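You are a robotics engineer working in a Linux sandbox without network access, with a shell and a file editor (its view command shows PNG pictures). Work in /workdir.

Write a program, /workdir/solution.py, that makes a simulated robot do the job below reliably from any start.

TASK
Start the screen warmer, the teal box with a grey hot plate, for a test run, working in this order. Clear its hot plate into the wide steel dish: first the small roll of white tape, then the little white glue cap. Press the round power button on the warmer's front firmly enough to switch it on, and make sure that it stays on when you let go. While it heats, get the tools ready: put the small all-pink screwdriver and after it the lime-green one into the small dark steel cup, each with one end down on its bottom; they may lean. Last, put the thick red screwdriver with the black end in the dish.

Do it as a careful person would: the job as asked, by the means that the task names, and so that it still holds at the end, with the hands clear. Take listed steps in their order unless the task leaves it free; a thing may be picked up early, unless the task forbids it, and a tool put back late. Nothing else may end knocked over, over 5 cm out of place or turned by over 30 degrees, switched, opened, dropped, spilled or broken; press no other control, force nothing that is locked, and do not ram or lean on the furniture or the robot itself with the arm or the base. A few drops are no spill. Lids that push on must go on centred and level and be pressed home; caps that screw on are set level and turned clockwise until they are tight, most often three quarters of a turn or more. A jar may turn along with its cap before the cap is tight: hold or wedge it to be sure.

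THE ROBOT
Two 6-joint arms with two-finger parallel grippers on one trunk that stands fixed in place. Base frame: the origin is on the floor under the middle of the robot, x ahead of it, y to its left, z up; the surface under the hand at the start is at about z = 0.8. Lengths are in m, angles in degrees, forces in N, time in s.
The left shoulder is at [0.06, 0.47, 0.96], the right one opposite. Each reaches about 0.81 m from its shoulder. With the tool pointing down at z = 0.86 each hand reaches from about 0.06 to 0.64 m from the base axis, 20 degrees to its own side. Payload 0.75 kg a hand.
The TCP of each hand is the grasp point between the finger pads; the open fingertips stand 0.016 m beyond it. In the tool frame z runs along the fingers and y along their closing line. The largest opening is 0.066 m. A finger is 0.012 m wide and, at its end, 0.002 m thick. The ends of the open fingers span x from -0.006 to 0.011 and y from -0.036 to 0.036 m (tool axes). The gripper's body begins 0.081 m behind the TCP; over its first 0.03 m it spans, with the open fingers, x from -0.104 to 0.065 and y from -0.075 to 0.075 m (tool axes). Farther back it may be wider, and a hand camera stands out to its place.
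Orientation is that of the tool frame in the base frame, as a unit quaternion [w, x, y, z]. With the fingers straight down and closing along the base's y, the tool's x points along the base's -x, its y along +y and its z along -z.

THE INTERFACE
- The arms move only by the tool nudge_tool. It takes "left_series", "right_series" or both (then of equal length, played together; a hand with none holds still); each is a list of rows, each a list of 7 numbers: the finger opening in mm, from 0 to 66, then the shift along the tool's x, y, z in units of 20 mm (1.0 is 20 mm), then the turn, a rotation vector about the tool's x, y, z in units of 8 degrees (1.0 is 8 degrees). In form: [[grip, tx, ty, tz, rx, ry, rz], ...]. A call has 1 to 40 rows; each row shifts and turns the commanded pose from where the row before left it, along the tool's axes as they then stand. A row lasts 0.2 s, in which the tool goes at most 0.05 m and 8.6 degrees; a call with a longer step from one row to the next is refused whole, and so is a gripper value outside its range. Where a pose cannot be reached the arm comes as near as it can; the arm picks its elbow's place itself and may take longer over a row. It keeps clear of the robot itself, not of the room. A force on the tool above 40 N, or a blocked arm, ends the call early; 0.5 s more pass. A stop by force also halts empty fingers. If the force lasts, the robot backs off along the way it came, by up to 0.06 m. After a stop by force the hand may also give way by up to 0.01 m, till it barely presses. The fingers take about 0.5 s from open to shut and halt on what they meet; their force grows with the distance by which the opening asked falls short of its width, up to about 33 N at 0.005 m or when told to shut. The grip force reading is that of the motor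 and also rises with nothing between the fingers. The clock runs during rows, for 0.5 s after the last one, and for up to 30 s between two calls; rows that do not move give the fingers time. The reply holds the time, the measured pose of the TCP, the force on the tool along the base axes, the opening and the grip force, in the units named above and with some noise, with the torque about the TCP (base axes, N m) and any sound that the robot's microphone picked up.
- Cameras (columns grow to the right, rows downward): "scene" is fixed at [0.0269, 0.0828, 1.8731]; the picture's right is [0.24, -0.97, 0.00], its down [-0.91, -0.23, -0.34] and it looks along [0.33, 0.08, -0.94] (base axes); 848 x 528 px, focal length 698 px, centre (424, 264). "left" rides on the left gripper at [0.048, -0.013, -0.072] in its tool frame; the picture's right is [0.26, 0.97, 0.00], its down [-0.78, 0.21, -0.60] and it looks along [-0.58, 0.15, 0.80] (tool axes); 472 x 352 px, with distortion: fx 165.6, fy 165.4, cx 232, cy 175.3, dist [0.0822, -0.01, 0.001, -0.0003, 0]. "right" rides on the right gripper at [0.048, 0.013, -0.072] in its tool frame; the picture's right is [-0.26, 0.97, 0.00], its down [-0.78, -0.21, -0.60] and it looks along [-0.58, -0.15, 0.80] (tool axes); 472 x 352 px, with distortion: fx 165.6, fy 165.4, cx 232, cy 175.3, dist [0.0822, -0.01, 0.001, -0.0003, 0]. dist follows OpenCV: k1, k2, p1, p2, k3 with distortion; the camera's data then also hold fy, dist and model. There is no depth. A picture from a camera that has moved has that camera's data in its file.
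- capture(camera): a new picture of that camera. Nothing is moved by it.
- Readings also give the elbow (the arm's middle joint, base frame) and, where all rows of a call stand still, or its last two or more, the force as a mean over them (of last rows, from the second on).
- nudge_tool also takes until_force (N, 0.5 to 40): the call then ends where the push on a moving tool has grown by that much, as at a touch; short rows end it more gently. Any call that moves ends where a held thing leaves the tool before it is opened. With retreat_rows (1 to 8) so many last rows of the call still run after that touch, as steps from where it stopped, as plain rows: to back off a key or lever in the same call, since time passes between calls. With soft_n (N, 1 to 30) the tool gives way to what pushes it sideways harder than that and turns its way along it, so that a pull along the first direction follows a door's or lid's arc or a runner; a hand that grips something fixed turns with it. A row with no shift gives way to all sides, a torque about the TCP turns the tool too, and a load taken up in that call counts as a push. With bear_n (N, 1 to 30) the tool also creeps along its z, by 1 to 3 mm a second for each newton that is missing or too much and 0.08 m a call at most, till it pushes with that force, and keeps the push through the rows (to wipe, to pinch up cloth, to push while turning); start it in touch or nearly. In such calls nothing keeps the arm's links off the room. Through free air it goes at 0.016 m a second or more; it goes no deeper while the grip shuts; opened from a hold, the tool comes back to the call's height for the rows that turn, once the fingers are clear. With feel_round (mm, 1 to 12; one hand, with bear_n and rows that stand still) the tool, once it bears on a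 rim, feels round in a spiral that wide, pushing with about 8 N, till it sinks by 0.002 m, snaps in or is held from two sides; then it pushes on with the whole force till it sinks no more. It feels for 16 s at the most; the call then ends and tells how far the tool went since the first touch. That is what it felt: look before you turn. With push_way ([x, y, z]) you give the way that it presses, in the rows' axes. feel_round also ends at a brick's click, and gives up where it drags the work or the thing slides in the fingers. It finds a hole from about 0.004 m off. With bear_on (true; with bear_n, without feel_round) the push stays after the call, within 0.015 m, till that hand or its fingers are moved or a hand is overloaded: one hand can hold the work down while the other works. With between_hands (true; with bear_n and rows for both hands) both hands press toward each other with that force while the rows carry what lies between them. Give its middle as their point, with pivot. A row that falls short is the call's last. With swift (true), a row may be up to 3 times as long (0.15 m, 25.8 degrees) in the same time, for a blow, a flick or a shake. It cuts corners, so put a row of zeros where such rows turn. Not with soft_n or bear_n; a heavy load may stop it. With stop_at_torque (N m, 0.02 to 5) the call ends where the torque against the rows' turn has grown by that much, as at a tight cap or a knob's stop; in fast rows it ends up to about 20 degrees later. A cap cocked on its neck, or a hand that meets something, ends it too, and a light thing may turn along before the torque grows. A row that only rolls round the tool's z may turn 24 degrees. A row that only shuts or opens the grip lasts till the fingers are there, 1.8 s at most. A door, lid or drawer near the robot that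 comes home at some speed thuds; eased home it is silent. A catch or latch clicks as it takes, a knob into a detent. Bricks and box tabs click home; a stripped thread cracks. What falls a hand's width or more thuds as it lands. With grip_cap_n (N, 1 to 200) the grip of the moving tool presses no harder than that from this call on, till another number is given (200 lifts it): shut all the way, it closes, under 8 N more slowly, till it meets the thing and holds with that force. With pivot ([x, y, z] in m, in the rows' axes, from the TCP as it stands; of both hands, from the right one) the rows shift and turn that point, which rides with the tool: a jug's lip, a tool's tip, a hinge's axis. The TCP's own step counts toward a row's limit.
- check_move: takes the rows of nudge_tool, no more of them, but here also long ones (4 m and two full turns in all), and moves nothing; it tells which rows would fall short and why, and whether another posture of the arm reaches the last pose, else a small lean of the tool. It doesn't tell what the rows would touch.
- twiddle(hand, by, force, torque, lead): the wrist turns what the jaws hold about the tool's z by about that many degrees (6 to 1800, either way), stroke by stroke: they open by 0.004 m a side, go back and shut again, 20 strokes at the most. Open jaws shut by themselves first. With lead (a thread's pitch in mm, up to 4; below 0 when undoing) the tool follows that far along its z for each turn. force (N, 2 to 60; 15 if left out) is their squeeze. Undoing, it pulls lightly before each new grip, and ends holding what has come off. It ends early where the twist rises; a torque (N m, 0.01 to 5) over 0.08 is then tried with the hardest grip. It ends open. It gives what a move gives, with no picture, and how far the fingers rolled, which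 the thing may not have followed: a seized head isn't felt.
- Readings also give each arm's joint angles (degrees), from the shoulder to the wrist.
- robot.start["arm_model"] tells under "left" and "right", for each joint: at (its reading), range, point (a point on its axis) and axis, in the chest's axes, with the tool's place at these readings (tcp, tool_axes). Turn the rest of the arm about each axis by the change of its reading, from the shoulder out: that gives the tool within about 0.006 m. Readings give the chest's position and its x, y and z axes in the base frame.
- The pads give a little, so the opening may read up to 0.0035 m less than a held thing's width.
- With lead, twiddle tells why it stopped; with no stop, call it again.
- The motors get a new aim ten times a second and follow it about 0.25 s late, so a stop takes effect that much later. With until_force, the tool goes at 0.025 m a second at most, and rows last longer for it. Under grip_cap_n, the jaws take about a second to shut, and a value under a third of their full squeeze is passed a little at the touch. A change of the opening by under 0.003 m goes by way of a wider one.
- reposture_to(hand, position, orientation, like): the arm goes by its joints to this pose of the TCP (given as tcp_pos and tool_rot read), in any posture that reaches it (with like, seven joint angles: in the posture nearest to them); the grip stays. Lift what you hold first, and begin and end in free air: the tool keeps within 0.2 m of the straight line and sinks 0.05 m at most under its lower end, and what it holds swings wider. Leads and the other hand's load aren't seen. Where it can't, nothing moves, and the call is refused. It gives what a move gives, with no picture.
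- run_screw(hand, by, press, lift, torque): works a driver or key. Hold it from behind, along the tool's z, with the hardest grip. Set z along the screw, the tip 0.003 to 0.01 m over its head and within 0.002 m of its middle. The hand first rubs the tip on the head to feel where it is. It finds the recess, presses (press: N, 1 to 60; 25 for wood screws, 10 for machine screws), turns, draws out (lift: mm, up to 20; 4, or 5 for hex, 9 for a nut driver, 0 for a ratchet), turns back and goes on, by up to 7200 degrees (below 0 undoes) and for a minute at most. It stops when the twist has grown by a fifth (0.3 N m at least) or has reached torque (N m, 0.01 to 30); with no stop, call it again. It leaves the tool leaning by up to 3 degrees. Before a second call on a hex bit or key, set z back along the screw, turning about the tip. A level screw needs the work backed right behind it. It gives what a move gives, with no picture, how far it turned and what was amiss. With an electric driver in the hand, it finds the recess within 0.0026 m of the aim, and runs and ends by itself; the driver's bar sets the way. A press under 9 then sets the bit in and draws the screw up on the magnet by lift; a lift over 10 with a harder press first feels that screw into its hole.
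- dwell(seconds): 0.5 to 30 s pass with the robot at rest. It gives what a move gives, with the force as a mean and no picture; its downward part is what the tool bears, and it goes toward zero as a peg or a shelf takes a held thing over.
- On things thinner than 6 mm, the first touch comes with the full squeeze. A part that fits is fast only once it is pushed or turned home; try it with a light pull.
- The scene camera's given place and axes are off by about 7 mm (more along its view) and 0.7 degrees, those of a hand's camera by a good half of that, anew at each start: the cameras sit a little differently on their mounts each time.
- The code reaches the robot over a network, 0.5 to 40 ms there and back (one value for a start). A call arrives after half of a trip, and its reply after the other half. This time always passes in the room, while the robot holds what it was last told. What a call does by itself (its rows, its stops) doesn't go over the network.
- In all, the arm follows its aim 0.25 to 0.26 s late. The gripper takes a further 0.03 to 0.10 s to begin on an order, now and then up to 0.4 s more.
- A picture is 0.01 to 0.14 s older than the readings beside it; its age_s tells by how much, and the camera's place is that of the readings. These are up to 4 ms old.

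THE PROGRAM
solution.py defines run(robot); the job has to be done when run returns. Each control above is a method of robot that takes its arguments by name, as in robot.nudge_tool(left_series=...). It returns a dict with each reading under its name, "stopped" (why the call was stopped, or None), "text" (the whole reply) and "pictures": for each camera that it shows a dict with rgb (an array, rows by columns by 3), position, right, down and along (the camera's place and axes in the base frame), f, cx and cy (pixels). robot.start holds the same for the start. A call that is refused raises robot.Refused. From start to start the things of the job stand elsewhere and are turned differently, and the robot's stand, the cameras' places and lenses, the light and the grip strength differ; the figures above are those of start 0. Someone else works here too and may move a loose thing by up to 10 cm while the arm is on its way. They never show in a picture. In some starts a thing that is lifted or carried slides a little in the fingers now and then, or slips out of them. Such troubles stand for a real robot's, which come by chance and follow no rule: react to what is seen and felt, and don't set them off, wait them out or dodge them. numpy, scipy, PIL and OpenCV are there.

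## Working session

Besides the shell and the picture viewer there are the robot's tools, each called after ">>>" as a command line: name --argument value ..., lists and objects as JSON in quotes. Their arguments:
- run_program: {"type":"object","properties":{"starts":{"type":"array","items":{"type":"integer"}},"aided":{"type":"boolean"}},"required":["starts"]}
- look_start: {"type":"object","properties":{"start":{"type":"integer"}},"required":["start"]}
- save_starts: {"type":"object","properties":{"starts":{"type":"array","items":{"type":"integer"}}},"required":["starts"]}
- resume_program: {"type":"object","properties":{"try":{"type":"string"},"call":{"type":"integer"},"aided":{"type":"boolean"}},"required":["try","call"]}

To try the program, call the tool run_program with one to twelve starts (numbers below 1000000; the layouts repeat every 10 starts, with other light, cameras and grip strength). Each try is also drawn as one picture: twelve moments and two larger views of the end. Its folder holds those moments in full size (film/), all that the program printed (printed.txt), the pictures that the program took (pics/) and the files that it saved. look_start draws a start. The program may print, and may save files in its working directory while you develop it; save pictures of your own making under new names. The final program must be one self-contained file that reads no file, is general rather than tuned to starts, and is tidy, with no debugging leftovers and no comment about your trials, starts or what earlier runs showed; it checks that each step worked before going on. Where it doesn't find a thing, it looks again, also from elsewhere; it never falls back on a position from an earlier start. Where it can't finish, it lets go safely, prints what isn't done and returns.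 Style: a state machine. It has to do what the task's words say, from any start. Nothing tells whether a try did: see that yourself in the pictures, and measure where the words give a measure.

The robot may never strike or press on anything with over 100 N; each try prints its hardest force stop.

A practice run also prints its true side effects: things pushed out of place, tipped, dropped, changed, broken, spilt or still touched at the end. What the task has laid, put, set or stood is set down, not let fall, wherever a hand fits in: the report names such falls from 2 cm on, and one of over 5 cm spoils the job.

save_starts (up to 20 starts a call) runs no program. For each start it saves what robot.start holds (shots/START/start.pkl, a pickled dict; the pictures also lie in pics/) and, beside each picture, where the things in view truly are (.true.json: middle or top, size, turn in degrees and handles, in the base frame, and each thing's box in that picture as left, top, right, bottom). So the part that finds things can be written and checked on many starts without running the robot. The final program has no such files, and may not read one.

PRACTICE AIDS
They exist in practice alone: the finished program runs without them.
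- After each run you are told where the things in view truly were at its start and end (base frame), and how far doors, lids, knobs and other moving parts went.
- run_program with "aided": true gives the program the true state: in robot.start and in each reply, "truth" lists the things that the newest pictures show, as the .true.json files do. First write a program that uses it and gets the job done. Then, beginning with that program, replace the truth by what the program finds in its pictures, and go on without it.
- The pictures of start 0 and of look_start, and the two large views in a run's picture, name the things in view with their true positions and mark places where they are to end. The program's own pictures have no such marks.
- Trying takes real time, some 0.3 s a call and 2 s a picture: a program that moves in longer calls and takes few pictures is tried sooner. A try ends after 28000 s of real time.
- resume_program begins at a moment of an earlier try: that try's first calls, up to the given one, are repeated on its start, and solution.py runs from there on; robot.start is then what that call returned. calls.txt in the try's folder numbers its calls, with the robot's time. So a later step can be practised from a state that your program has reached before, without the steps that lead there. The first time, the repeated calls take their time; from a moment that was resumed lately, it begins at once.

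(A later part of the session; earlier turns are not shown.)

View /workdir/view/m0.png

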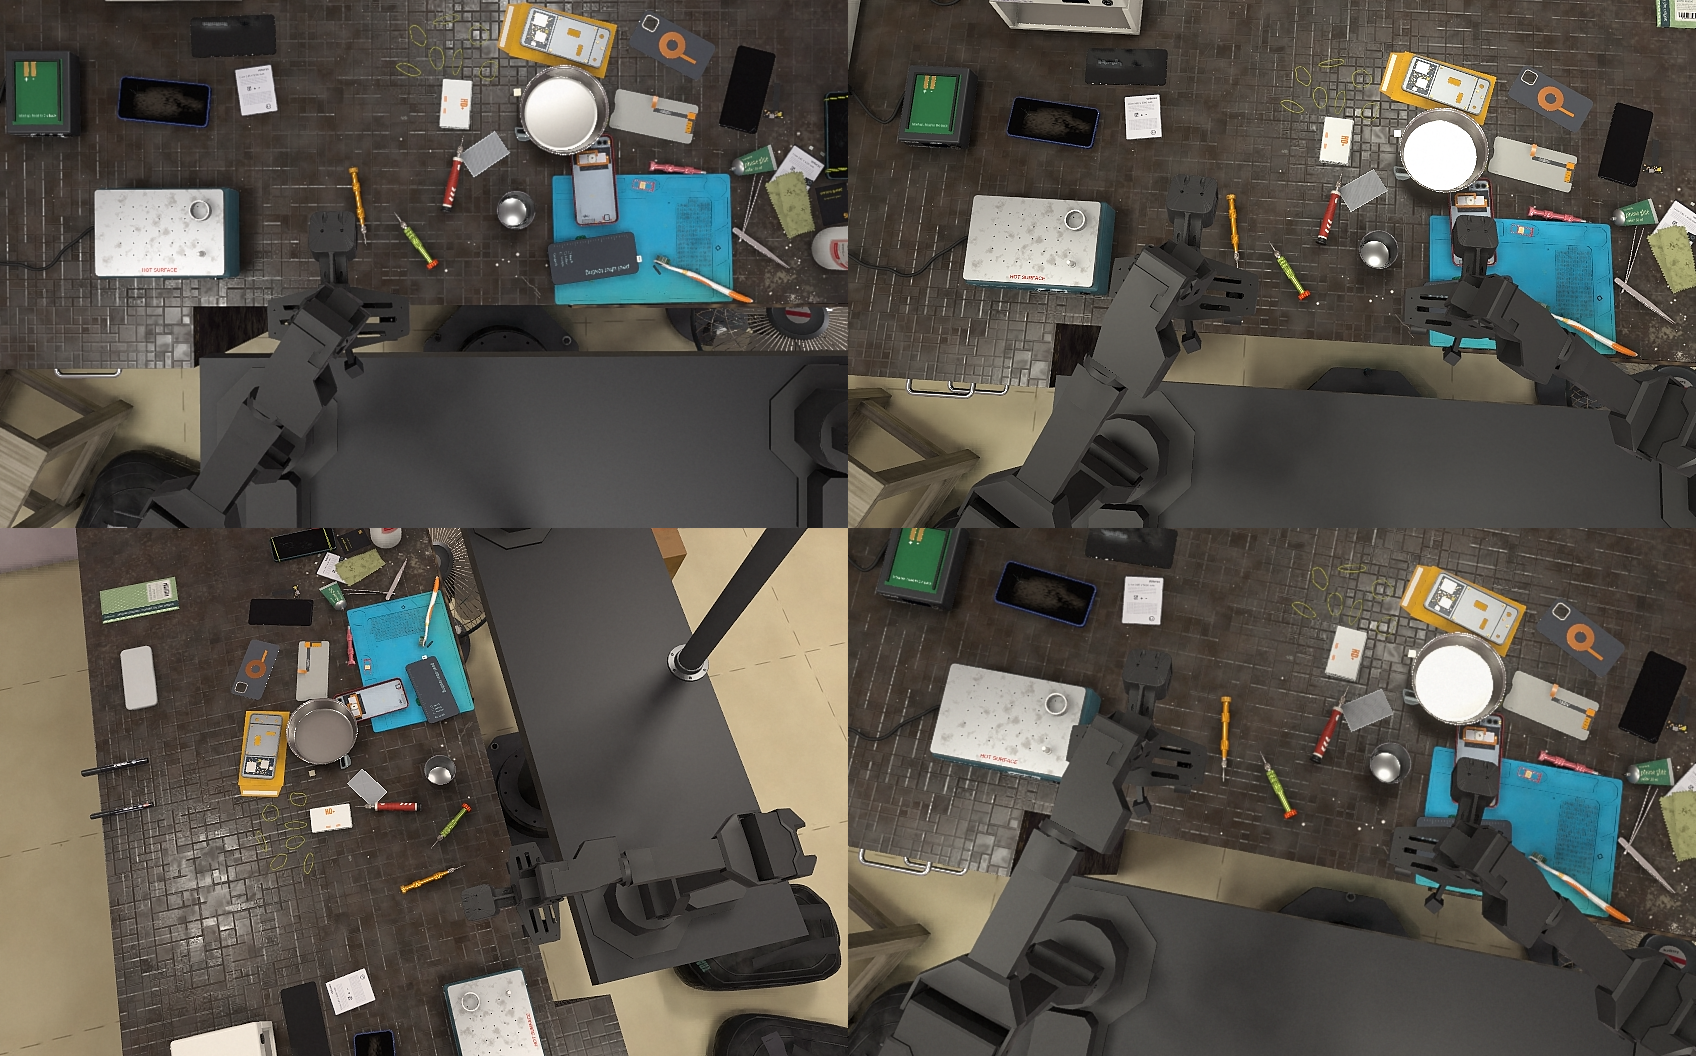

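View /workdir/view/m1.png

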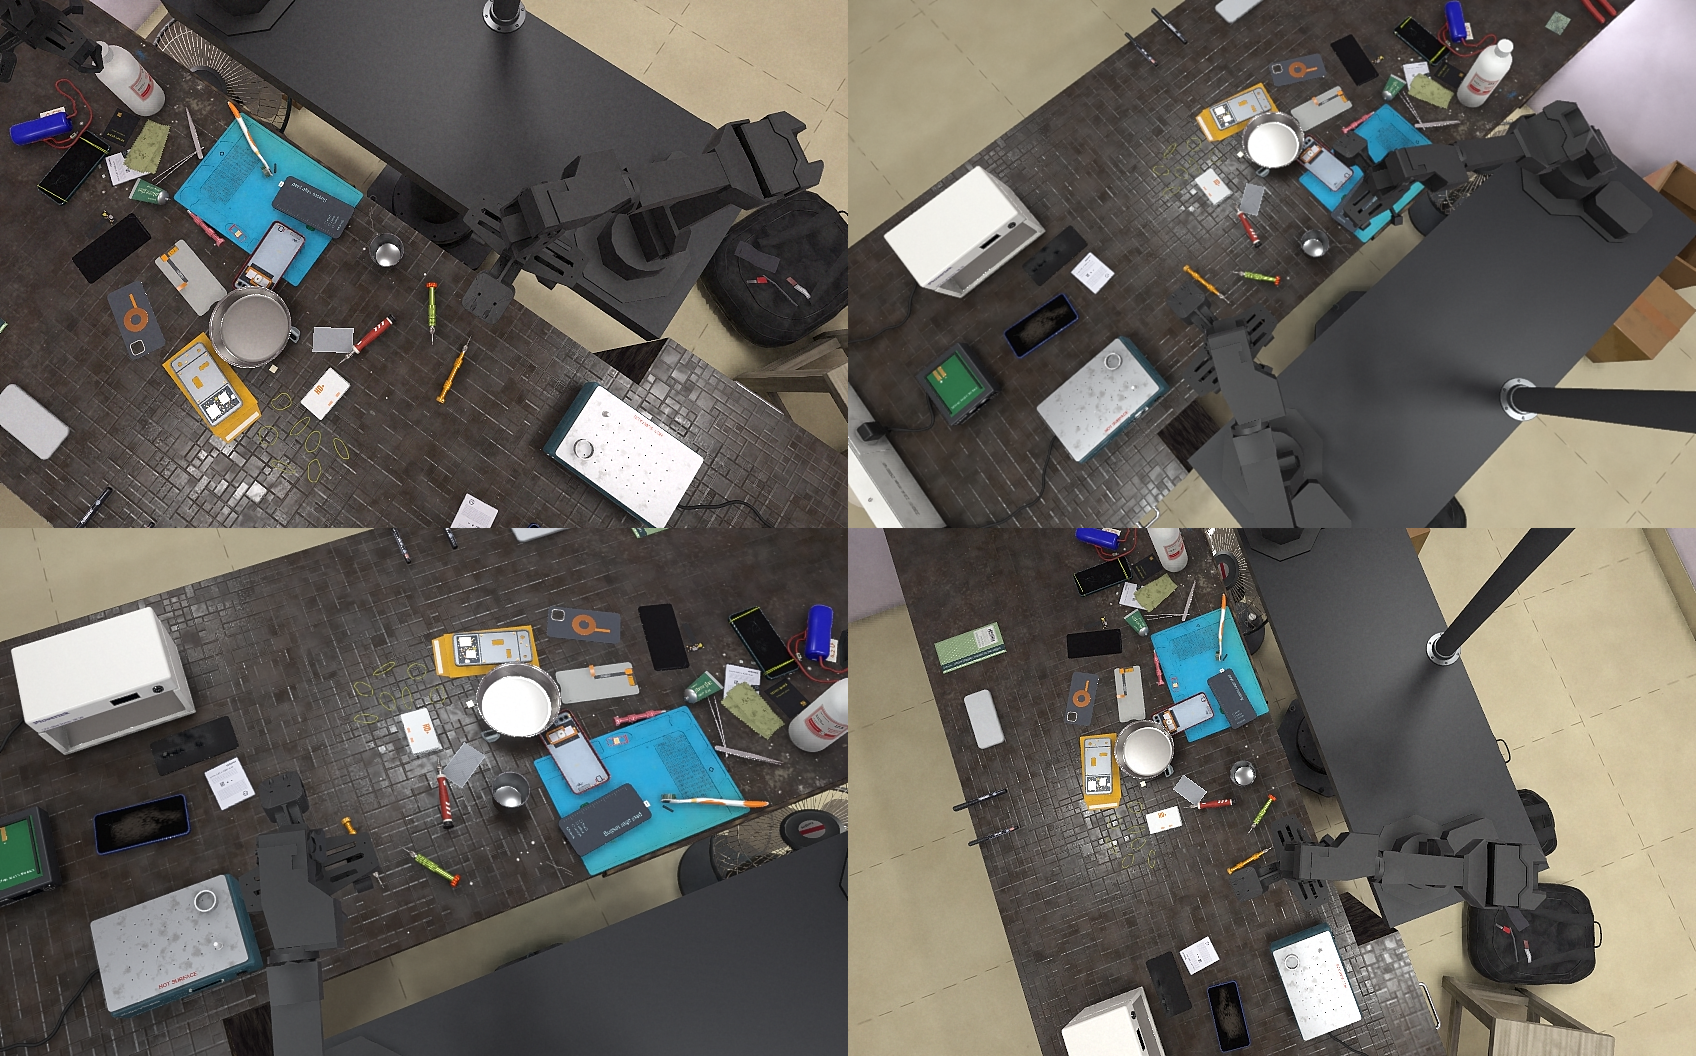

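View /workdir/view/m2.png

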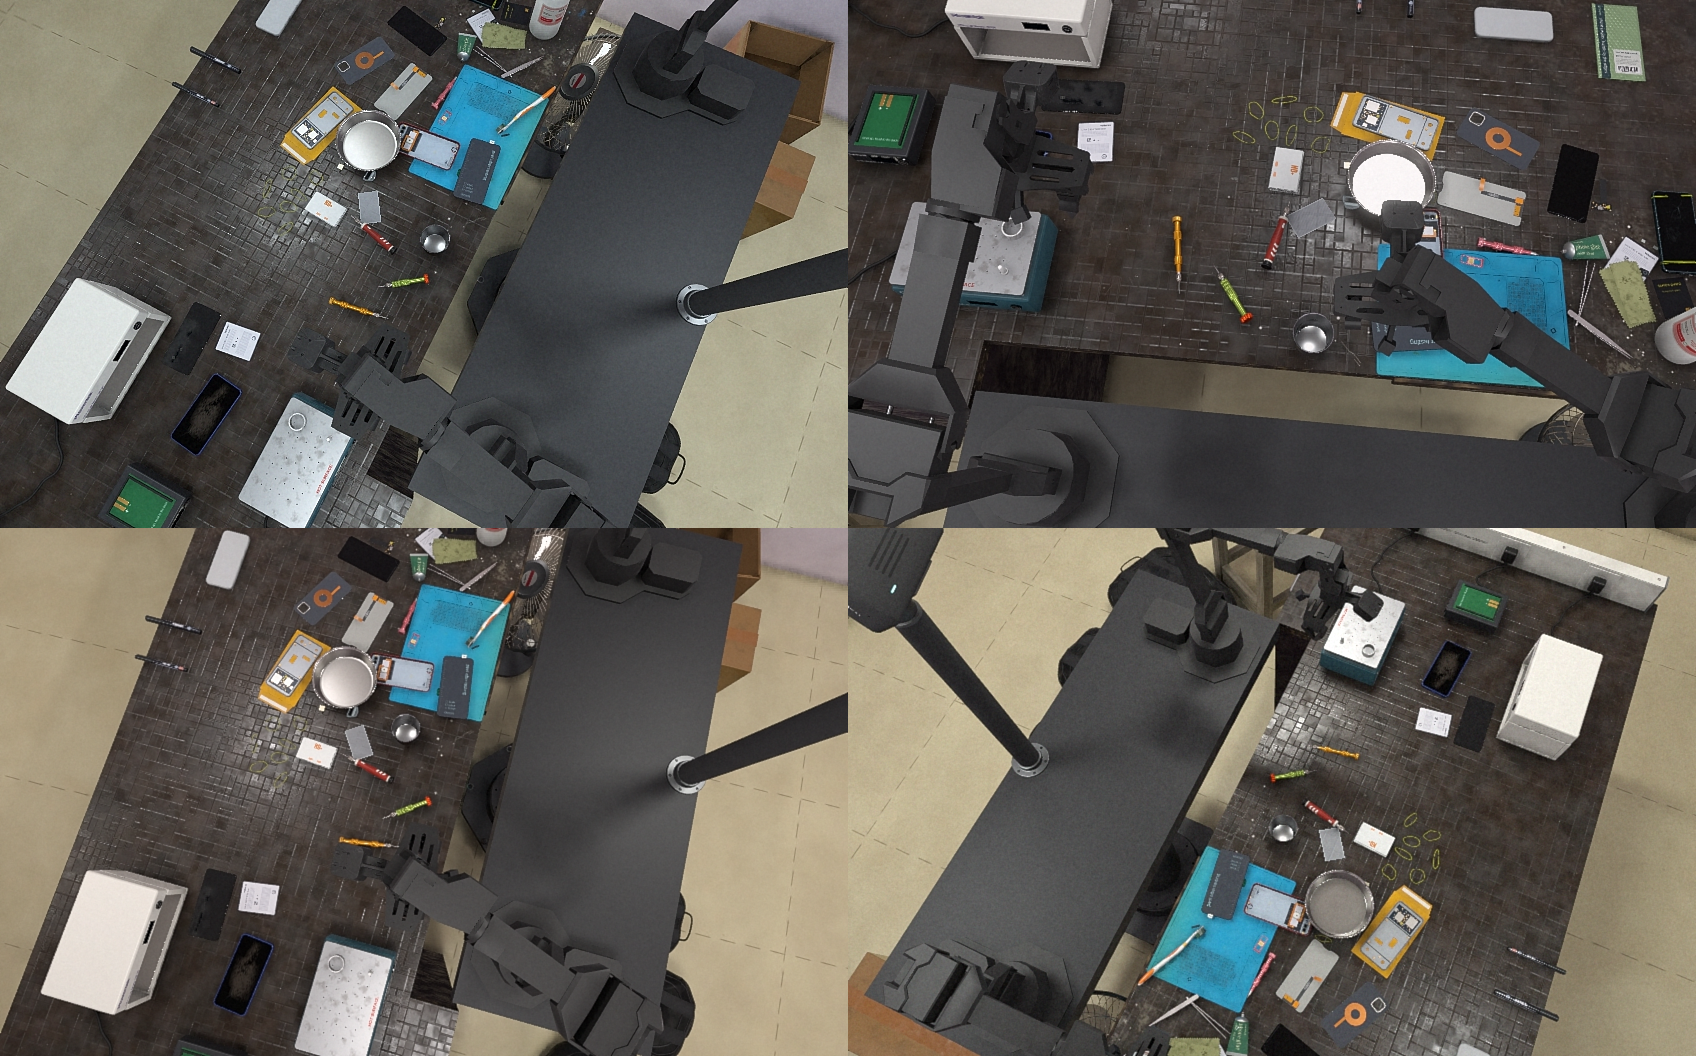

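```bash
cd /workdir; python3 - <<'E'
import cv2,numpy as np
ims=[cv2.imread(f'/workdir/shots/{s}/pics/000_{c}.png') for s,c in [(0,'left'),(3,'left'),(12,'left'),(13,'left'),(0,'right'),(1,'right')]]
m=np.vstack([np.hstack(ims[:3]),np.hstack(ims[3:])])
cv2.imwrite('/workdir/view/h.png',cv2.resize(m,None,fx=1.3,fy=1.3,interpolation=cv2.INTER_CUBIC))
import pickle
for s in range(20):
    st=pickle.load(open(f'shots/{s}/start.pkl','rb'))
    p=st['pictures']['left']; print(s,p['f'],p['cx'],p['cy'],p['dist'],p['rgb'].shape,st['pictures']['scene']['rgb'].shape, st['left_tool_rot'], list(st['pictures']['scene'].keys())[7:])
E
```

```text
0 165.6 232.0 175.3 [ 0.0822 -0.01    0.001  -0.0003  0.    ] (352, 472, 3) (528, 848, 3) [-0.004, 0.001, 1.0, 0.001] ['age_s', 'rgb']
1 165.6 232.0 175.3 [ 0.0822 -0.01    0.001  -0.0003  0.    ] (352, 472, 3) (528, 848, 3) [-0.004, 0.0, 1.0, 0.002] ['age_s', 'rgb']
2 165.6 232.0 175.3 [ 0.0822 -0.01    0.001  -0.0003  0.    ] (352, 472, 3) (528, 848, 3) [-0.003, 0.0, 1.0, 0.003] ['age_s', 'rgb']
3 165.6 232.0 175.3 [ 0.0822 -0.01    0.001  -0.0003  0.    ] (352, 472, 3) (528, 848, 3) [-0.004, 0.001, 1.0, 0.0] ['age_s', 'rgb']
4 165.6 232.0 175.3 [ 0.0822 -0.01    0.001  -0.0003  0.    ] (352, 472, 3) (528, 848, 3) [-0.004, 0.0, 1.0, 0.001] ['age_s', 'rgb']
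5 165.6 232.0 175.3 [ 0.0822 -0.01    0.001  -0.0003  0.    ] (352, 472, 3) (528, 848, 3) [-0.003, 0.001, 1.0, 0.003] ['age_s', 'rgb']
6 165.6 232.0 175.3 [ 0.0822 -0.01    0.001  -0.0003  0.    ] (352, 472, 3) (528, 848, 3) [-0.003, 0.001, 1.0, 0.002] ['age_s', 'rgb']
7 165.6 232.0 175.3 [ 0.0822 -0.01    0.001  -0.0003  0.    ] (352, 472, 3) (528, 848, 3) [-0.004, 0.001, 1.0, 0.0] ['age_s', 'rgb']
8 165.6 232.0 175.3 [ 0.0822 -0.01    0.001  -0.0003  0.    ] (352, 472, 3) (528, 848, 3) [-0.003, 0.0, 1.0, 0.003] ['age_s', 'rgb']
9 165.6 232.0 175.3 [ 0.0822 -0.01    0.001  -0.0003  0.    ] (352, 472, 3) (528, 848, 3) [-0.004, 0.0, 1.0, 0.001] ['age_s', 'rgb']
10 165.6 232.0 175.3 [ 0.0822 -0.01    0.001  -0.0003  0.    ] (352, 472, 3) (528, 848, 3) [-0.004, 0.001, 1.0, 0.001] ['age_s', 'rgb']
11 165.6 232.0 175.3 [ 0.0822 -0.01    0.001  -0.0003  0.    ] (352, 472, 3) (528, 848, 3) [-0.003, 0.001, 1.0, 0.001] ['age_s', 'rgb']
12 165.6 232.0 175.3 [ 0.0822 -0.01    0.001  -0.0003  0.    ] (352, 472, 3) (528, 848, 3) [-0.003, -0.001, 1.0, 0.001] ['age_s', 'rgb']
13 165.6 232.0 175.3 [ 0.0822 -0.01    0.001  -0.0003  0.    ] (352, 472, 3) (528, 848, 3) [-0.004, 0.0, 1.0, -0.009] ['age_s', 'rgb']
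14 165.6 232.0 175.3 [ 0.0822 -0.01    0.001  -0.0003  0.    ] (352, 472, 3) (528, 848, 3) [-0.003, 0.0, 1.0, 0.002] ['age_s', 'rgb']
15 165.6 232.0 175.3 [ 0.0822 -0.01    0.001  -0.0003  0.    ] (352, 472, 3) (528, 848, 3) [-0.003, 0.001, 1.0, 0.002] ['age_s', 'rgb']
16 165.6 232.0 175.3 [ 0.0822 -0.01    0.001  -0.0003  0.    ] (352, 472, 3) (528, 848, 3) [-0.003, 0.001, 1.0, 0.002] ['age_s', 'rgb']
17 165.6 232.0 175.3 [ 0.0822 -0.01    0.001  -0.0003  0.    ] (352, 472, 3) (528, 848, 3) [-0.003, 0.001, 1.0, 0.001] ['age_s', 'rgb']
18 165.6 232.0 175.3 [ 0.0822 -0.01    0.001  -0.0003  0.    ] (352, 472, 3) (528, 848, 3) [-0.003, 0.0, 1.0, 0.003] ['age_s', 'rgb']
19 165.6 232.0 175.3 [ 0.0822 -0.01    0.001  -0.0003  0.    ] (352, 472, 3) (528, 848, 3) [-0.004, 0.0, 1.0, 0.002] ['age_s', 'rgb']
```

View /workdir/view/h.png

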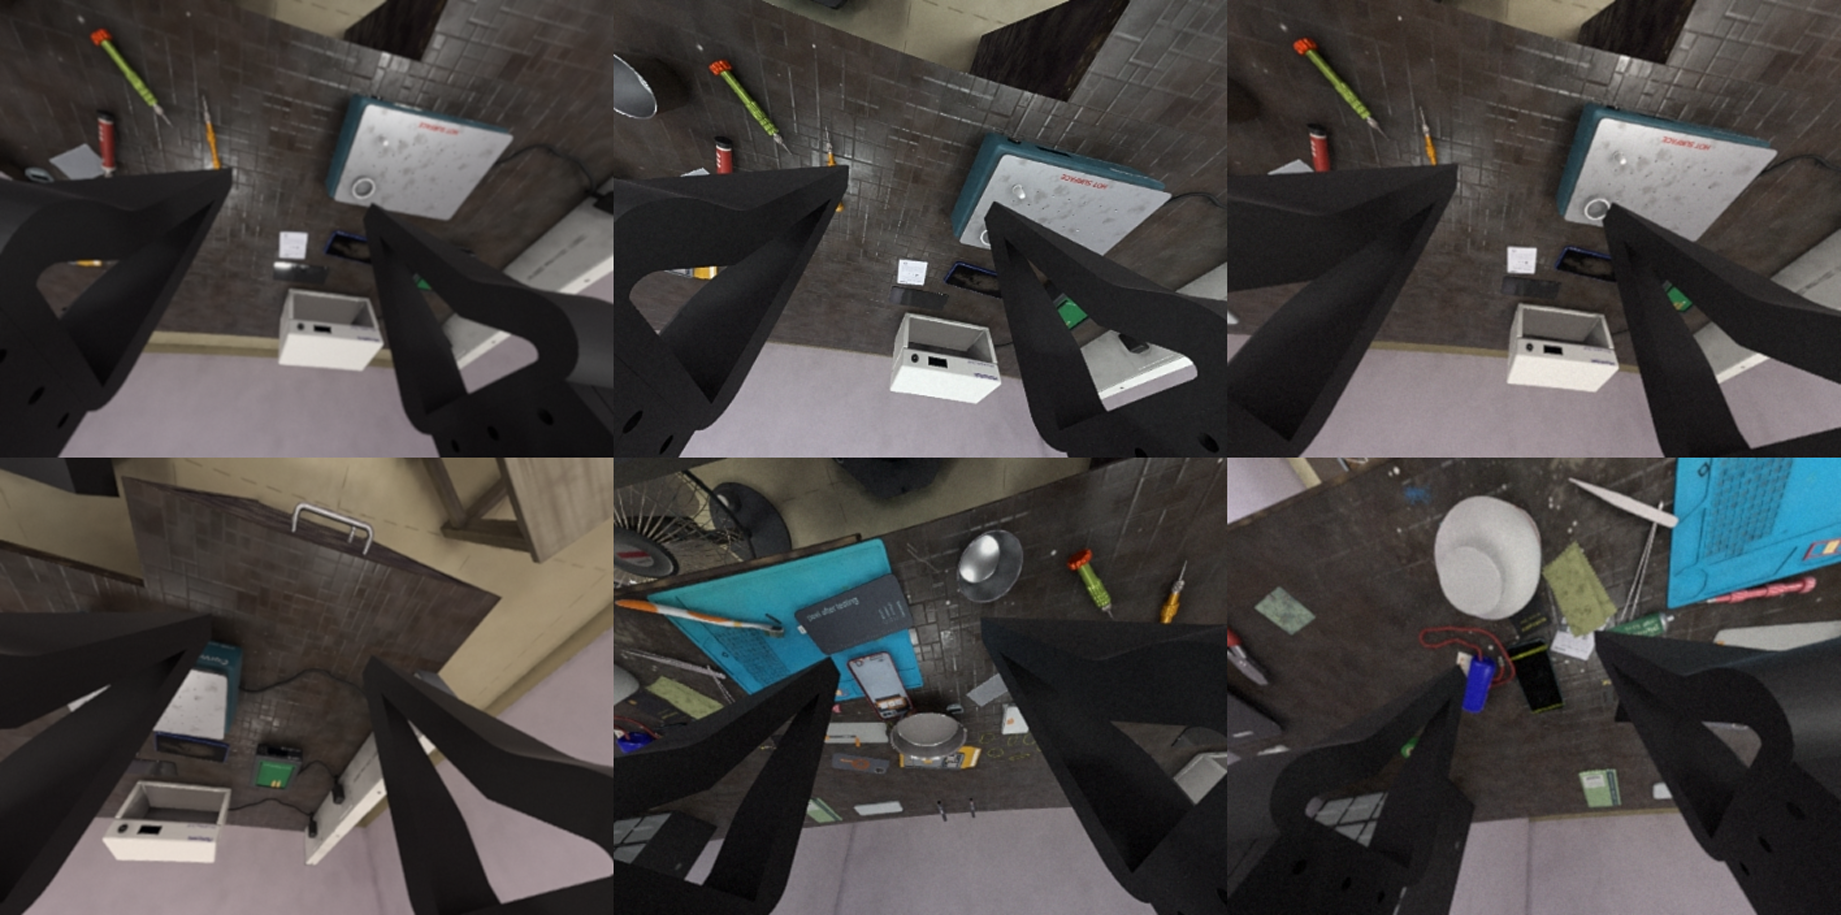

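```bash
cd /workdir; cat > solution.py <<'E'
import numpy as np, pickle, time
from scipy.spatial.transform import Rotation as Rot
def show(tag, r, s='left'):
    print(tag, r['clock'], r.get(s+'_tcp_pos'), r.get(s+'_tool_rot'), r.get(s+'_force'), r.get(s+'_opening'), r.get(s+'_grip_force'), r['stopped'], list(r.get('pictures',{}).keys()))
def run(robot):
    print(dir(robot))
    show('start', robot.start)
    t=time.time()
    r=robot.nudge_tool(left_series=[[66,0,0,0,0,0,0]]); show('zero',r); print(r['text']); print(r.keys()); print(time.time()-t)
    for i in range(2):
        r=robot.nudge_tool(left_series=[[66,0,0,0,0,0,0]]); show('zero',r)
    r=robot.nudge_tool(left_series=[[66,0,0,1,0,0,0]]*3); show('down60',r)
    r=robot.dwell(seconds=1); show('dwell',r)
    r=robot.nudge_tool(left_series=[[66,0,0,0,0,0,0]]); show('zero',r)
    r=robot.nudge_tool(left_series=[[66,0,0,-1,0,0,0]]*3); show('up60',r)
    r=robot.dwell(seconds=1); show('dwell',r)
    for i in range(5):
        r=robot.nudge_tool(left_series=[[66,0,0.1,0,0,0,0]]); show('y+2',r)
    for i in range(5):
        r=robot.nudge_tool(left_series=[[66,0,-0.1,0,0,0,0]]); show('y-2',r)
    for i in range(5):
        r=robot.nudge_tool(left_series=[[66,0,0,0.1,0,0,0]]); show('z+2',r)
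    r=robot.check_move(left_series=[[66,-20,0,0,0,0,0]]); print(r)
    r=robot.nudge_tool(left_series=[[0,0,0,0,0,0,0]]); show('shut',r)
    t=time.time()
    r=robot.capture(camera='left'); print(r['text'], r.keys(), time.time()-t)
    r=robot.nudge_tool(left_series=[[20,0,0,0,0,0,0]]); show('20',r)
    r=robot.capture(camera='left')
    r=robot.nudge_tool(left_series=[[40,0,0,0,0,0,0]]); show('40',r)
    r=robot.capture(camera='left')
    print(r.get('truth'))
E
```

```text
(no output)
```

>>> run_program --starts '[0]' --aided true

```text
start 0: the program ran to its end; ended at 22 s after 30 calls; force stops 0; side effects: none; picture: runs/002_start0/film.png
truly, at the start (base frame, m): tape roll middle [0.425, 0.58, 0.891], turned -90.0 degrees; steel parts dish middle [0.595, -0.019, 0.821], turned -90.0 degrees; glue cap middle [0.355, 0.58, 0.895], turned -90.0 degrees; screen warmer key middle [0.313, 0.57, 0.837], slid to -0.0 (shut 0.0, open 0.002); pink screwdriver middle [0.498, -0.232, 0.806], turned 83.0 degrees; steel rinse cup middle [0.31, 0.096, 0.826], turned -158.0 degrees; green screwdriver middle [0.383, 0.239, 0.807], turned -144.0 degrees; red screwdriver middle [0.499, 0.164, 0.808], turned -104.0 degrees; screen film middle [0.344, -0.078, 0.811], turned -172.0 degrees; opened phone middle [0.344, -0.075, 0.807], turned 8.0 degrees; green swivel cap middle [0.335, 0.204, 0.81], turned to 0.0 degrees (shut 0.0, open 360.0); red swivel cap middle [0.43, 0.18, 0.809], turned to -0.0 degrees (shut 0.0, open 360.0); speaker mesh middle [0.323, -0.188, 0.803], turned -142.0 degrees; phone back cover middle [0.48, -0.077, 0.808], turned 94.0 degrees; silicone repair mat middle [0.378, -0.163, 0.802], turned -90.0 degrees; screen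 warmer middle [0.39, 0.65, 0.842], turned -90.0 degrees
truly, at the end (base frame, m): tape roll middle [0.425, 0.58, 0.891], turned -90.0 degrees; steel parts dish middle [0.595, -0.019, 0.821], turned -90.0 degrees; glue cap middle [0.355, 0.58, 0.895], turned -90.0 degrees; screen warmer key middle [0.313, 0.57, 0.837], slid to -0.0 (shut 0.0, open 0.002); pink screwdriver middle [0.498, -0.232, 0.806], turned 83.0 degrees; steel rinse cup middle [0.31, 0.096, 0.826], turned -158.0 degrees; green screwdriver middle [0.383, 0.239, 0.807], turned -144.0 degrees; red screwdriver middle [0.499, 0.164, 0.808], turned -104.0 degrees; screen film middle [0.344, -0.078, 0.811], turned -172.0 degrees; opened phone middle [0.344, -0.075, 0.807], turned 8.0 degrees; green swivel cap middle [0.335, 0.204, 0.81], turned to 0.0 degrees (shut 0.0, open 360.0); red swivel cap middle [0.43, 0.18, 0.809], turned to -0.0 degrees (shut 0.0, open 360.0); speaker mesh middle [0.323, -0.188, 0.803], turned -142.0 degrees; phone back cover middle [0.48, -0.077, 0.808], turned 94.0 degrees; silicone repair mat middle [0.378, -0.163, 0.802], turned -90.0 degrees; screen warmer middle [0.39, 0.65, 0.842], turned -90.0 degrees
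truly, parts that move: screen warmer key slides from 0 (shut) to 2 (open) mm: -0 at the start, -0 to -0 on the way, -0 at the end; green swivel cap turns from 0 (shut) to 360 (open) degrees: 0 at the start, 0 to 0 on the way, 0 at the end; red swivel cap turns from 0 (shut) to 360 (open) degrees: -0 at the start, -0 to -0 on the way, -0 at the end
3, 0.002, 1.0, 0.001] [4.4, 0.4, 6.2] 0.0399 0.0 None []
[{'name': 'tape roll', 'centre': [0.425, 0.58, 0.891], 'size': [0.033, 0.033, 0.014], 'yaw': -90.0, 'tilt': 0, 'foot_top_z': [0.884, 0.898]}, {'name': 'steel parts dish', 'centre': [0.595, -0.019, 0.821], 'size': [0.15, 0.146, 0.042], 'yaw': -90.0, 'tilt': 0, 'foot_top_z': [0.8, 0.842]}, {'name': 'glue cap', 'centre': [0.355, 0.58, 0.895], 'size': [0.013, 0.013, 0.022], 'yaw': -90.0, 'tilt': 0, 'foot_top_z': [0.884, 0.906]}, {'name': 'screen warmer key', 'centre': [0.313, 0.57, 0.837], 'handles': [[0.312, 0.57, 0.837]], 'moves': 'slides', 'axis': [1.0, 0.0, 0.0], 'now': -0.0, 'shut_open': [0.0, 0.002]}, {'name': 'pink screwdriver', 'centre': [0.498, -0.232, 0.806], 'size': [0.012, 0.012, 0.102], 'yaw': 83.0, 'tilt': 91, 'foot_top_z': [0.799, 0.813]}, {'name': 'steel rinse cup', 'centre': [0.31, 0.096, 0.826], 'size': [0.064, 0.062, 0.052], 'yaw': -158.0, 'tilt': 0, 'foot_top_z': [0.8, 0.852]}, {'name': 'green screwdriver', 'centre': [0.383, 0.239, 0.807], 'size': [0.012, 0.012, 0.109], 'yaw': -144.0, 'tilt': 93, 'foot_top_z': [0.798, 0.816]}, {'name': 'red screwdriver', 'centre': [0.499, 0.164, 0.808], 'size': [0.017, 0.017, 0.126], 'yaw': -104.0, 'tilt': 91, 'foot_top_z': [0.796, 0.821]}, {'name': 'screen film', 'centre': [0.344, -0.078, 0.811], 'size': [0.07, 0.158, 0.0], 'yaw': -172.0, 'tilt': 1, 'foot_top_z': [0.809, 0.812]}, {'name': 'opened phone', 'centre': [0.344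, -0.075, 0.807], 'size': [0.074, 0.154, 0.007], 'yaw': 8.0, 'tilt': 179, 'foot_top_z': [0.802, 0.812]}, {'name': 'green swivel cap', 'centre': [0.335, 0.204, 0.81], 'moves': 'turns', 'axis': [0.81, 0.59, -0.05], 'pivot': [0.332, 0.202, 0.81], 'now': 0.0, 'shut_open': [0.0, 360.0]}, {'name': 'red swivel cap', 'centre': [0.43, 0.18, 0.809], 'moves': 'turns', 'axis': [0.97, -0.23, -0.01], 'pivot': [0.426, 0.181, 0.809], 'now': -0.0, 'shut_open': [0.0, 360.0]}, {'name': 'speaker mesh', 'centre': [0.323, -0.188, 0.803], 'size': [0.02, 0.004, 0.002], 'yaw': -142.0, 'tilt': 0, 'foot_top_z': [0.802, 0.804]}, {'name': 'phone back cover', 'centre': [0.48, -0.077, 0.808], 'size': [0.076, 0.156, 0.007], 'yaw': 94.0, 'tilt': 179, 'foot_top_z': [0.802, 0.813]}, {'name': 'silicone repair mat', 'centre': [0.378, -0.163, 0.802], 'size': [0.314, 0.225, 0.004], 'yaw': -90.0, 'tilt': 0, 'foot_top_z': [0.8, 0.804]}, {'name': 'screen warmer', 'centre': [0.39, 0.65, 0.842], 'size': [0.22, 0.15, 0.084], 'yaw': -90.0, 'tilt': 0, 'foot_top_z': [0.8, 0.884]}]
```

```bash
cd /workdir; ls -R runs/002_start0 | head -50; cut -c1-400 runs/002_start0/printed.txt | head -120; head -5 runs/002_start0/calls.txt; cat runs/002_start0/pics/*left.json | head -c 900
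```

```text
runs/002_start0:
calls.txt
film
film.png
pics
printed.txt
solution.py

runs/002_start0/film:
00_0s.png
01_0s.png
02_6s.png
03_6s.png
04_11s.png
05_11s.png
06_17s.png
07_17s.png
08_22s.png
09_22s.png
10_22s.png
11_22s.png

runs/002_start0/pics:
000_left.json
000_left.png
000_right.json
000_right.png
000_scene.json
000_scene.png
029_left.json
029_left.png
031_left.json
031_left.png
034_left.json
034_left.png
['Refused', '__class__', '__delattr__', '__dict__', '__dir__', '__doc__', '__eq__', '__firstlineno__', '__format__', '__ge__', '__getattr__', '__getattribute__', '__getstate__', '__gt__', '__hash__', '__init__', '__init_subclass__', '__le__', '__lt__', '__module__', '__ne__', '__new__', '__reduce__', '__reduce_ex__', '__repr__', '__setattr__', '__sizeof__', '__static_attributes__', '__str__', '__s
start 0.0 [0.3523, 0.4593, 1.1252] [-0.004, 0.001, 1.0, 0.001] [1.2, -0.4, -0.5] 0.0661 0.0 None ['scene', 'right', 'left']
zero 0.8 [0.3522, 0.4594, 1.1251] [-0.004, 0.002, 1.0, 0.002] [5.8, 0.1, 4.6] 0.0661 0.1 None []
clock: 0.8
left_tcp_pos: [0.3522, 0.4594, 1.1251]
left_tool_rot: [-0.004, 0.002, 1.0, 0.002]
left_force: [5.8, 0.1, 4.6]
left_mean force: [2.89, 0.09, 3.67]
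left_wrist_torque: [-0.1, 0.27, -0.06]
left_opening: 0.0661
left_grip_force: 0.1
left_joint angles: [2.3, -11.1, 0.0, 89.8, -0.2, 102.0, 2.0]
left_elbow: [0.0599, 0.4699, 1.266]
right_tcp_pos: [0.2902, 0.0129, 1.0362]
right_tool_rot: [-0.003, -0.001, 1.0, -0.007]
right_force: [-2.0, -4.0, -2.7]
right_mean force: [-1.3, -2.84, -1.93]
right_wrist_torque: [0.28, -0.04, 0.04]
right_opening: 0.0661
right_grip_force: 0.0
right_joint angles: [64.5, 47.7, 0.0, 19.1, 0.0, 114.0, 64.4]
right_elbow: [0.1729, -0.2338, 1.1182]
left joints allow a turn about the tool's z of: [170.0, -170.0]
chest position: [-0.0001, -0.0001, 0.96]
chest axes: [[1.0, 0.0, 0.0], [0.0, 1.0, 0.0], [0.0, 0.0, 1.0]]
dict_keys(['stopped', 'text', 'clock', 'left_tcp_pos', 'left_tool_rot', 'left_force', 'left_mean force', 'left_wrist_torque', 'left_opening', 'left_grip_force', 'left_joint angles', 'left_elbow', 'right_tcp_pos', 'right_tool_rot', 'right_force', 'right_mean force', 'right_wrist_torque', 'right_opening', 'right_grip_force', 'right_joint angles', 'right_elbow', "left joints allow a turn about the to
0.5548129081726074
zero 1.5 [0.3522, 0.4593, 1.125] [-0.005, 0.002, 1.0, 0.003] [3.8, 0.6, 4.2] 0.0661 0.1 None []
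zero 2.2 [0.3522, 0.4593, 1.1249] [-0.005, 0.002, 1.0, 0.003] [3.7, 0.7, 5.0] 0.0661 0.0 None []
down60 3.3 [0.3538, 0.4592, 1.0626] [-0.012, 0.002, 1.0, 0.002] [16.4, -0.8, 6.6] 0.0661 0.1 None []
dwell 4.8 [0.3529, 0.4594, 1.0619] [-0.013, 0.002, 1.0, 0.002] [14.3, -1.3, 6.3] 0.0661 0.1 None []
zero 5.5 [0.3527, 0.4595, 1.0618] [-0.013, 0.002, 1.0, 0.002] [13.9, -0.6, 5.8] 0.0661 0.1 None []
up60 6.6 [0.3505, 0.46, 1.1196] [-0.006, 0.001, 1.0, 0.002] [-9.8, -0.1, -11.4] 0.0661 0.1 None []
dwell 8.1 [0.3508, 0.4604, 1.122] [-0.005, 0.001, 1.0, 0.002] [-9.2, -0.6, -11.4] 0.0661 0.0 None []
y+2 8.8 [0.3503, 0.4613, 1.1222] [-0.006, 0.001, 1.0, 0.002] [-10.3, -0.5, -11.8] 0.0661 0.1 None []
y+2 9.6 [0.3506, 0.4632, 1.1228] [-0.005, 0.001, 1.0, 0.002] [-11.4, -0.3, -11.5] 0.0661 0.0 None []
y+2 10.3 [0.3502, 0.4647, 1.1233] [-0.005, 0.001, 1.0, 0.002] [-9.3, 0.0, -11.4] 0.0661 0.2 None []
y+2 11.0 [0.3509, 0.4675, 1.1241] [-0.005, 0.001, 1.0, 0.002] [-10.7, -0.8, -12.3] 0.0661 0.0 None []
y+2 11.7 [0.3505, 0.4685, 1.1245] [-0.004, 0.001, 1.0, 0.002] [-6.6, -0.9, -8.0] 0.0661 0.0 None []
y-2 12.4 [0.3506, 0.4686, 1.1247] [-0.004, 0.002, 1.0, 0.002] [-11.1, 0.9, -10.9] 0.0661 0.1 None []
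y-2 13.1 [0.351, 0.4666, 1.1247] [-0.004, 0.002, 1.0, 0.002] [-9.5, 1.2, -9.2] 0.0661 0.0 None []
y-2 13.8 [0.3508, 0.4647, 1.1249] [-0.004, 0.002, 1.0, 0.002] [-8.3, 1.2, -9.6] 0.0661 0.0 None []
y-2 14.5 [0.3511, 0.4623, 1.1251] [-0.004, 0.002, 1.0, 0.002] [-9.0, 1.6, -10.0] 0.0661 0.1 None []
y-2 15.3 [0.3508, 0.4606, 1.1253] [-0.004, 0.003, 1.0, 0.002] [-8.4, 0.8, -9.9] 0.0661 0.1 None []
z+2 16.0 [0.351, 0.4597, 1.1252] [-0.004, 0.003, 1.0, 0.002] [-2.3, 0.0, 0.9] 0.0661 0.1 None []
z+2 16.7 [0.3519, 0.4597, 1.124] [-0.002, 0.003, 1.0, 0.001] [4.7, 1.0, 8.4] 0.0661 0.1 None []
z+2 17.4 [0.3526, 0.4597, 1.1232] [-0.001, 0.003, 1.0, 0.001] [5.0, 0.5, 8.9] 0.0661 0.1 None []
z+2 18.1 [0.3528, 0.4595, 1.1196] [-0.002, 0.003, 1.0, 0.001] [6.0, 0.8, 9.1] 0.0661 0.1 None []
z+2 18.8 [0.3527, 0.4595, 1.1175] [-0.003, 0.003, 1.0, 0.001] [7.3, 0.6, 9.3] 0.0661 0.0 None []
{'stopped': None, 'text': 'left hand would fall short: row 1 (row 1: joint 5 at its end (1 is at the shoulder); short by 0.202 m and 0.0 degrees; no clear posture reaches the last pose from here)', 'left hand would fall short': 'row 1 (row 1: joint 5 at its end (1 is at the shoulder); short by 0.202 m and 0.0 degrees; no clear posture reaches the last pose from here)', 'truth': [{'name': 'tape rol
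shut 19.9 [0.3527, 0.4593, 1.1172] [-0.003, 0.002, 1.0, 0.001] [5.4, 0.1, 6.8] 0.0 26.4 None []
taken dict_keys(['stopped', 'text', 'taken', 'truth', 'pictures']) 0.47235822677612305
20 20.9 [0.3526, 0.4593, 1.117] [-0.003, 0.002, 1.0, 0.001] [3.9, 0.5, 6.8] 0.0199 0.0 None []
40 21.8 [0.3526, 0.4594, 1.1167] [-0.003, 0.002, 1.0, 0.001] [4.4, 0.4, 6.2] 0.0399 0.0 None []
[{'name': 'tape roll', 'centre': [0.425, 0.58, 0.891], 'size': [0.033, 0.033, 0.014], 'yaw': -90.0, 'tilt': 0, 'foot_top_z': [0.884, 0.898]}, {'name': 'steel parts dish', 'centre': [0.595, -0.019, 0.821], 'size': [0.15, 0.146, 0.042], 'yaw': -90.0, 'tilt': 0, 'foot_top_z': [0.8, 0.842]}, {'name': 'glue cap', 'centre': [0.355, 0.58, 0.895], 'size': [0.013, 0.013, 0.022], 'yaw': -90.0, 'tilt': 0, 'f
1 0.8 s nudge_tool
2 1.5 s nudge_tool
3 2.2 s nudge_tool
4 3.3 s nudge_tool
5 4.8 s dwell
{"position": [0.3046, 0.4454, 1.1972], "right": [-0.2542, 0.9672, 0.0047], "down": [0.7819, 0.2026, 0.5897], "along": [0.5693, 0.1536, -0.8076], "f": 165.6, "cx": 232.0, "cy": 175.3, "fy": 165.4, "dist": [0.0822, -0.01, 0.001, -0.0003, 0], "model": "radial", "age_s": 0.032}{"position": [0.3051, 0.4457, 1.1889], "right": [-0.2509, 0.968, 0.0039], "down": [0.7806, 0.2, 0.5922], "along": [0.5725, 0.1516, -0.8057], "f": 165.6, "cx": 232.0, "cy": 175.3, "fy": 165.4, "dist": [0.0822, -0.01, 0.001, -0.0003, 0], "model": "radial", "age_s": 0.04}{"position": [0.305, 0.4457, 1.1887], "right": [-0.2507, 0.968, 0.0047], "down": [0.7809, 0.1995, 0.5919], "along": [0.5721, 0.1521, -0.806], "f": 165.6, "cx": 232.0, "cy": 175.3, "fy": 165.4, "dist": [0.0822, -0.01, 0.001, -0.0003, 0], "model": "radial", "age_s": 0.04}{"position": [0.305, 0.4457, 1.1885], "right": [-0.2506, 0.968, 0.0055], "down": [0.781
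```

```bash
cd /workdir; cat > dev/base.py <<'E'
import numpy as np, pickle, time, cv2
from scipy.spatial.transform import Rotation as Rot
LOG=[]
def quat2R(q): return Rot.from_quat([q[1],q[2],q[3],q[0]]).as_matrix()
def rv(v): return Rot.from_rotvec(v).as_matrix()
def logR(R): return Rot.from_matrix(R).as_rotvec()
DOWN=np.diag([-1.,1,-1])
def tool(yaw=0,tilt=0,tdir=None):
    "yaw: heading of tool -x; tilt: fingers lean toward heading tdir"
    tdir=yaw if tdir is None else tdir
    a=np.radians(tdir)
    return rv(np.radians(tilt)*np.array([np.sin(a),-np.cos(a),0]))@rv([0,0,np.radians(yaw)])@DOWN
class Arm:
    def __init__(s,robot,side):
        s.robot=robot; s.side=side; s.r=robot.start; s.grip=66
    def pose(s): return np.array(s.r[s.side+'_tcp_pos']), quat2R(s.r[s.side+'_tool_rot'])
    def call(s,rows,**k):
        s.r=s.robot.nudge_tool(**{s.side+'_series':[[float(x) for x in r] for r in rows]},**k)
        if s.r['stopped']: print('STOP',s.r['stopped'])
        return s.r
    def rows(s,p,R,step=0.03,astep=7):
        p0,R0=s.pose(); p=np.array(p,float); w=logR(R0.T@R)
        n=int(max(1,np.ceil(np.linalg.norm(p-p0)/step),np.ceil(np.degrees(np.linalg.norm(w))/astep)))
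        return [[s.grip,*((R0@rv(w*i/n)).T@(p-p0)/n/0.02),*(np.degrees(w)/n/8)] for i in range(n)]
    def go(s,p,R,step=0.03,**k):
        rows=s.rows(p,R,step)+[[s.grip,0,0,0,0,0,0]]*2
        return s.call(rows,**k)
    def set(s,g,**k):
        s.grip=g; return s.call([[g,0,0,0,0,0,0]]*3,**k)
    def show(s,tag):
        r=s.r; d=s.side
        print(tag,r['clock'],r[d+'_tcp_pos'],r[d+'_tool_rot'],'F',r[d+'_force'],'open',r[d+'_opening'],r[d+'_grip_force'],'q',r[d+'_joint angles'])
    def snap(s,tag,cam=None):
        c=s.robot.capture(camera=cam or s.side); s.show(tag)
        LOG.append(dict(tag=tag,side=s.side,cam=cam or s.side,r={k:v for k,v in s.r.items() if k not in('pictures','text','truth')},pic=c['pictures'][cam or s.side]))
        return LOG[-1]['pic']
def save(robot):
    pickle.dump(dict(start=robot.start,log=LOG),open('log.pkl','wb'))
E
cat > dev/e1.py <<'E'
def run(robot):
    L=Arm(robot,'left'); R=Arm(robot,'right')
    try:
        p,_=R.pose(); R.go([p[0],p[1],1.12],tool()); R.go([0.3,-0.35,1.12],tool())
        p,_=L.pose(); L.go([p[0],p[1],1.1],tool())
        for tag,p,t in [('w1',[0.32,0.6,1.08],tool()),('w2',[0.38,0.6,1.0],tool()),('w3',[0.425,0.58,0.97],tool()),('tape',[0.425,0.58,0.93],tool()),
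                        ('cap1',[0.355,0.58,0.97],tool()),('cap',[0.355,0.58,0.935],tool()),('f0',[0.25,0.57,0.95],tool()),('f1',[0.25,0.57,0.87],tool()),('f2',[0.27,0.57,0.86],tool(0,25)),('f3',[0.26,0.57,0.97],tool()),
                        ('o1',[0.36,0.42,0.97],tool()),('g1',[0.37,0.23,0.95],tool()),('g2',[0.37,0.23,0.87],tool(35)),('g3',[0.37,0.23,0.835],tool(35)),('g4',[0.37,0.23,0.9],tool(-145+180,25)),
                        ('r1',[0.48,0.17,0.93],tool(-14)),('r2',[0.48,0.17,0.84],tool(-14)),('c1',[0.38,0.1,0.95],tool(-45)),('c2',[0.38,0.1,0.93],tool(-45,45)),
                        ('d1',[0.52,0.05,0.95],tool(-42,35)),('d2',[0.58,0.0,0.9],tool(-42,40)),('b',[0.45,0.2,1.0],tool(-30,10)),('w1b',[0.32,0.6,1.08],tool())]:
            L.go(p,t); L.snap(tag)
            if tag in('f2','r2'):
                L.set(0); L.snap(tag+'shut'); L.set(30); L.snap(tag+'30'); L.set(66)
        L.snap('scene','scene')
        for tag,p,t in [('p1',[0.42,-0.23,1.02],tool()),('p2',[0.49,-0.23,0.92],tool(45)),('p3',[0.498,-0.232,0.84],tool(83)),('p4',[0.498,-0.232,0.9],tool(83,20)),('m',[0.42,-0.1,0.97],tool(45)),
                        ('c1',[0.36,0.05,0.95],tool(60,30)),('c2',[0.36,0.08,0.93],tool(60,55)),('d1',[0.52,-0.08,0.95],tool(42,30)),('d2',[0.58,-0.03,0.9],tool(42,40)),('p1b',[0.42,-0.23,1.02],tool())]:
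            R.go(p,t); R.snap(tag)
    finally: save(robot)
E
cat dev/base.py dev/e1.py > solution.py
```

```text
(no output)
```

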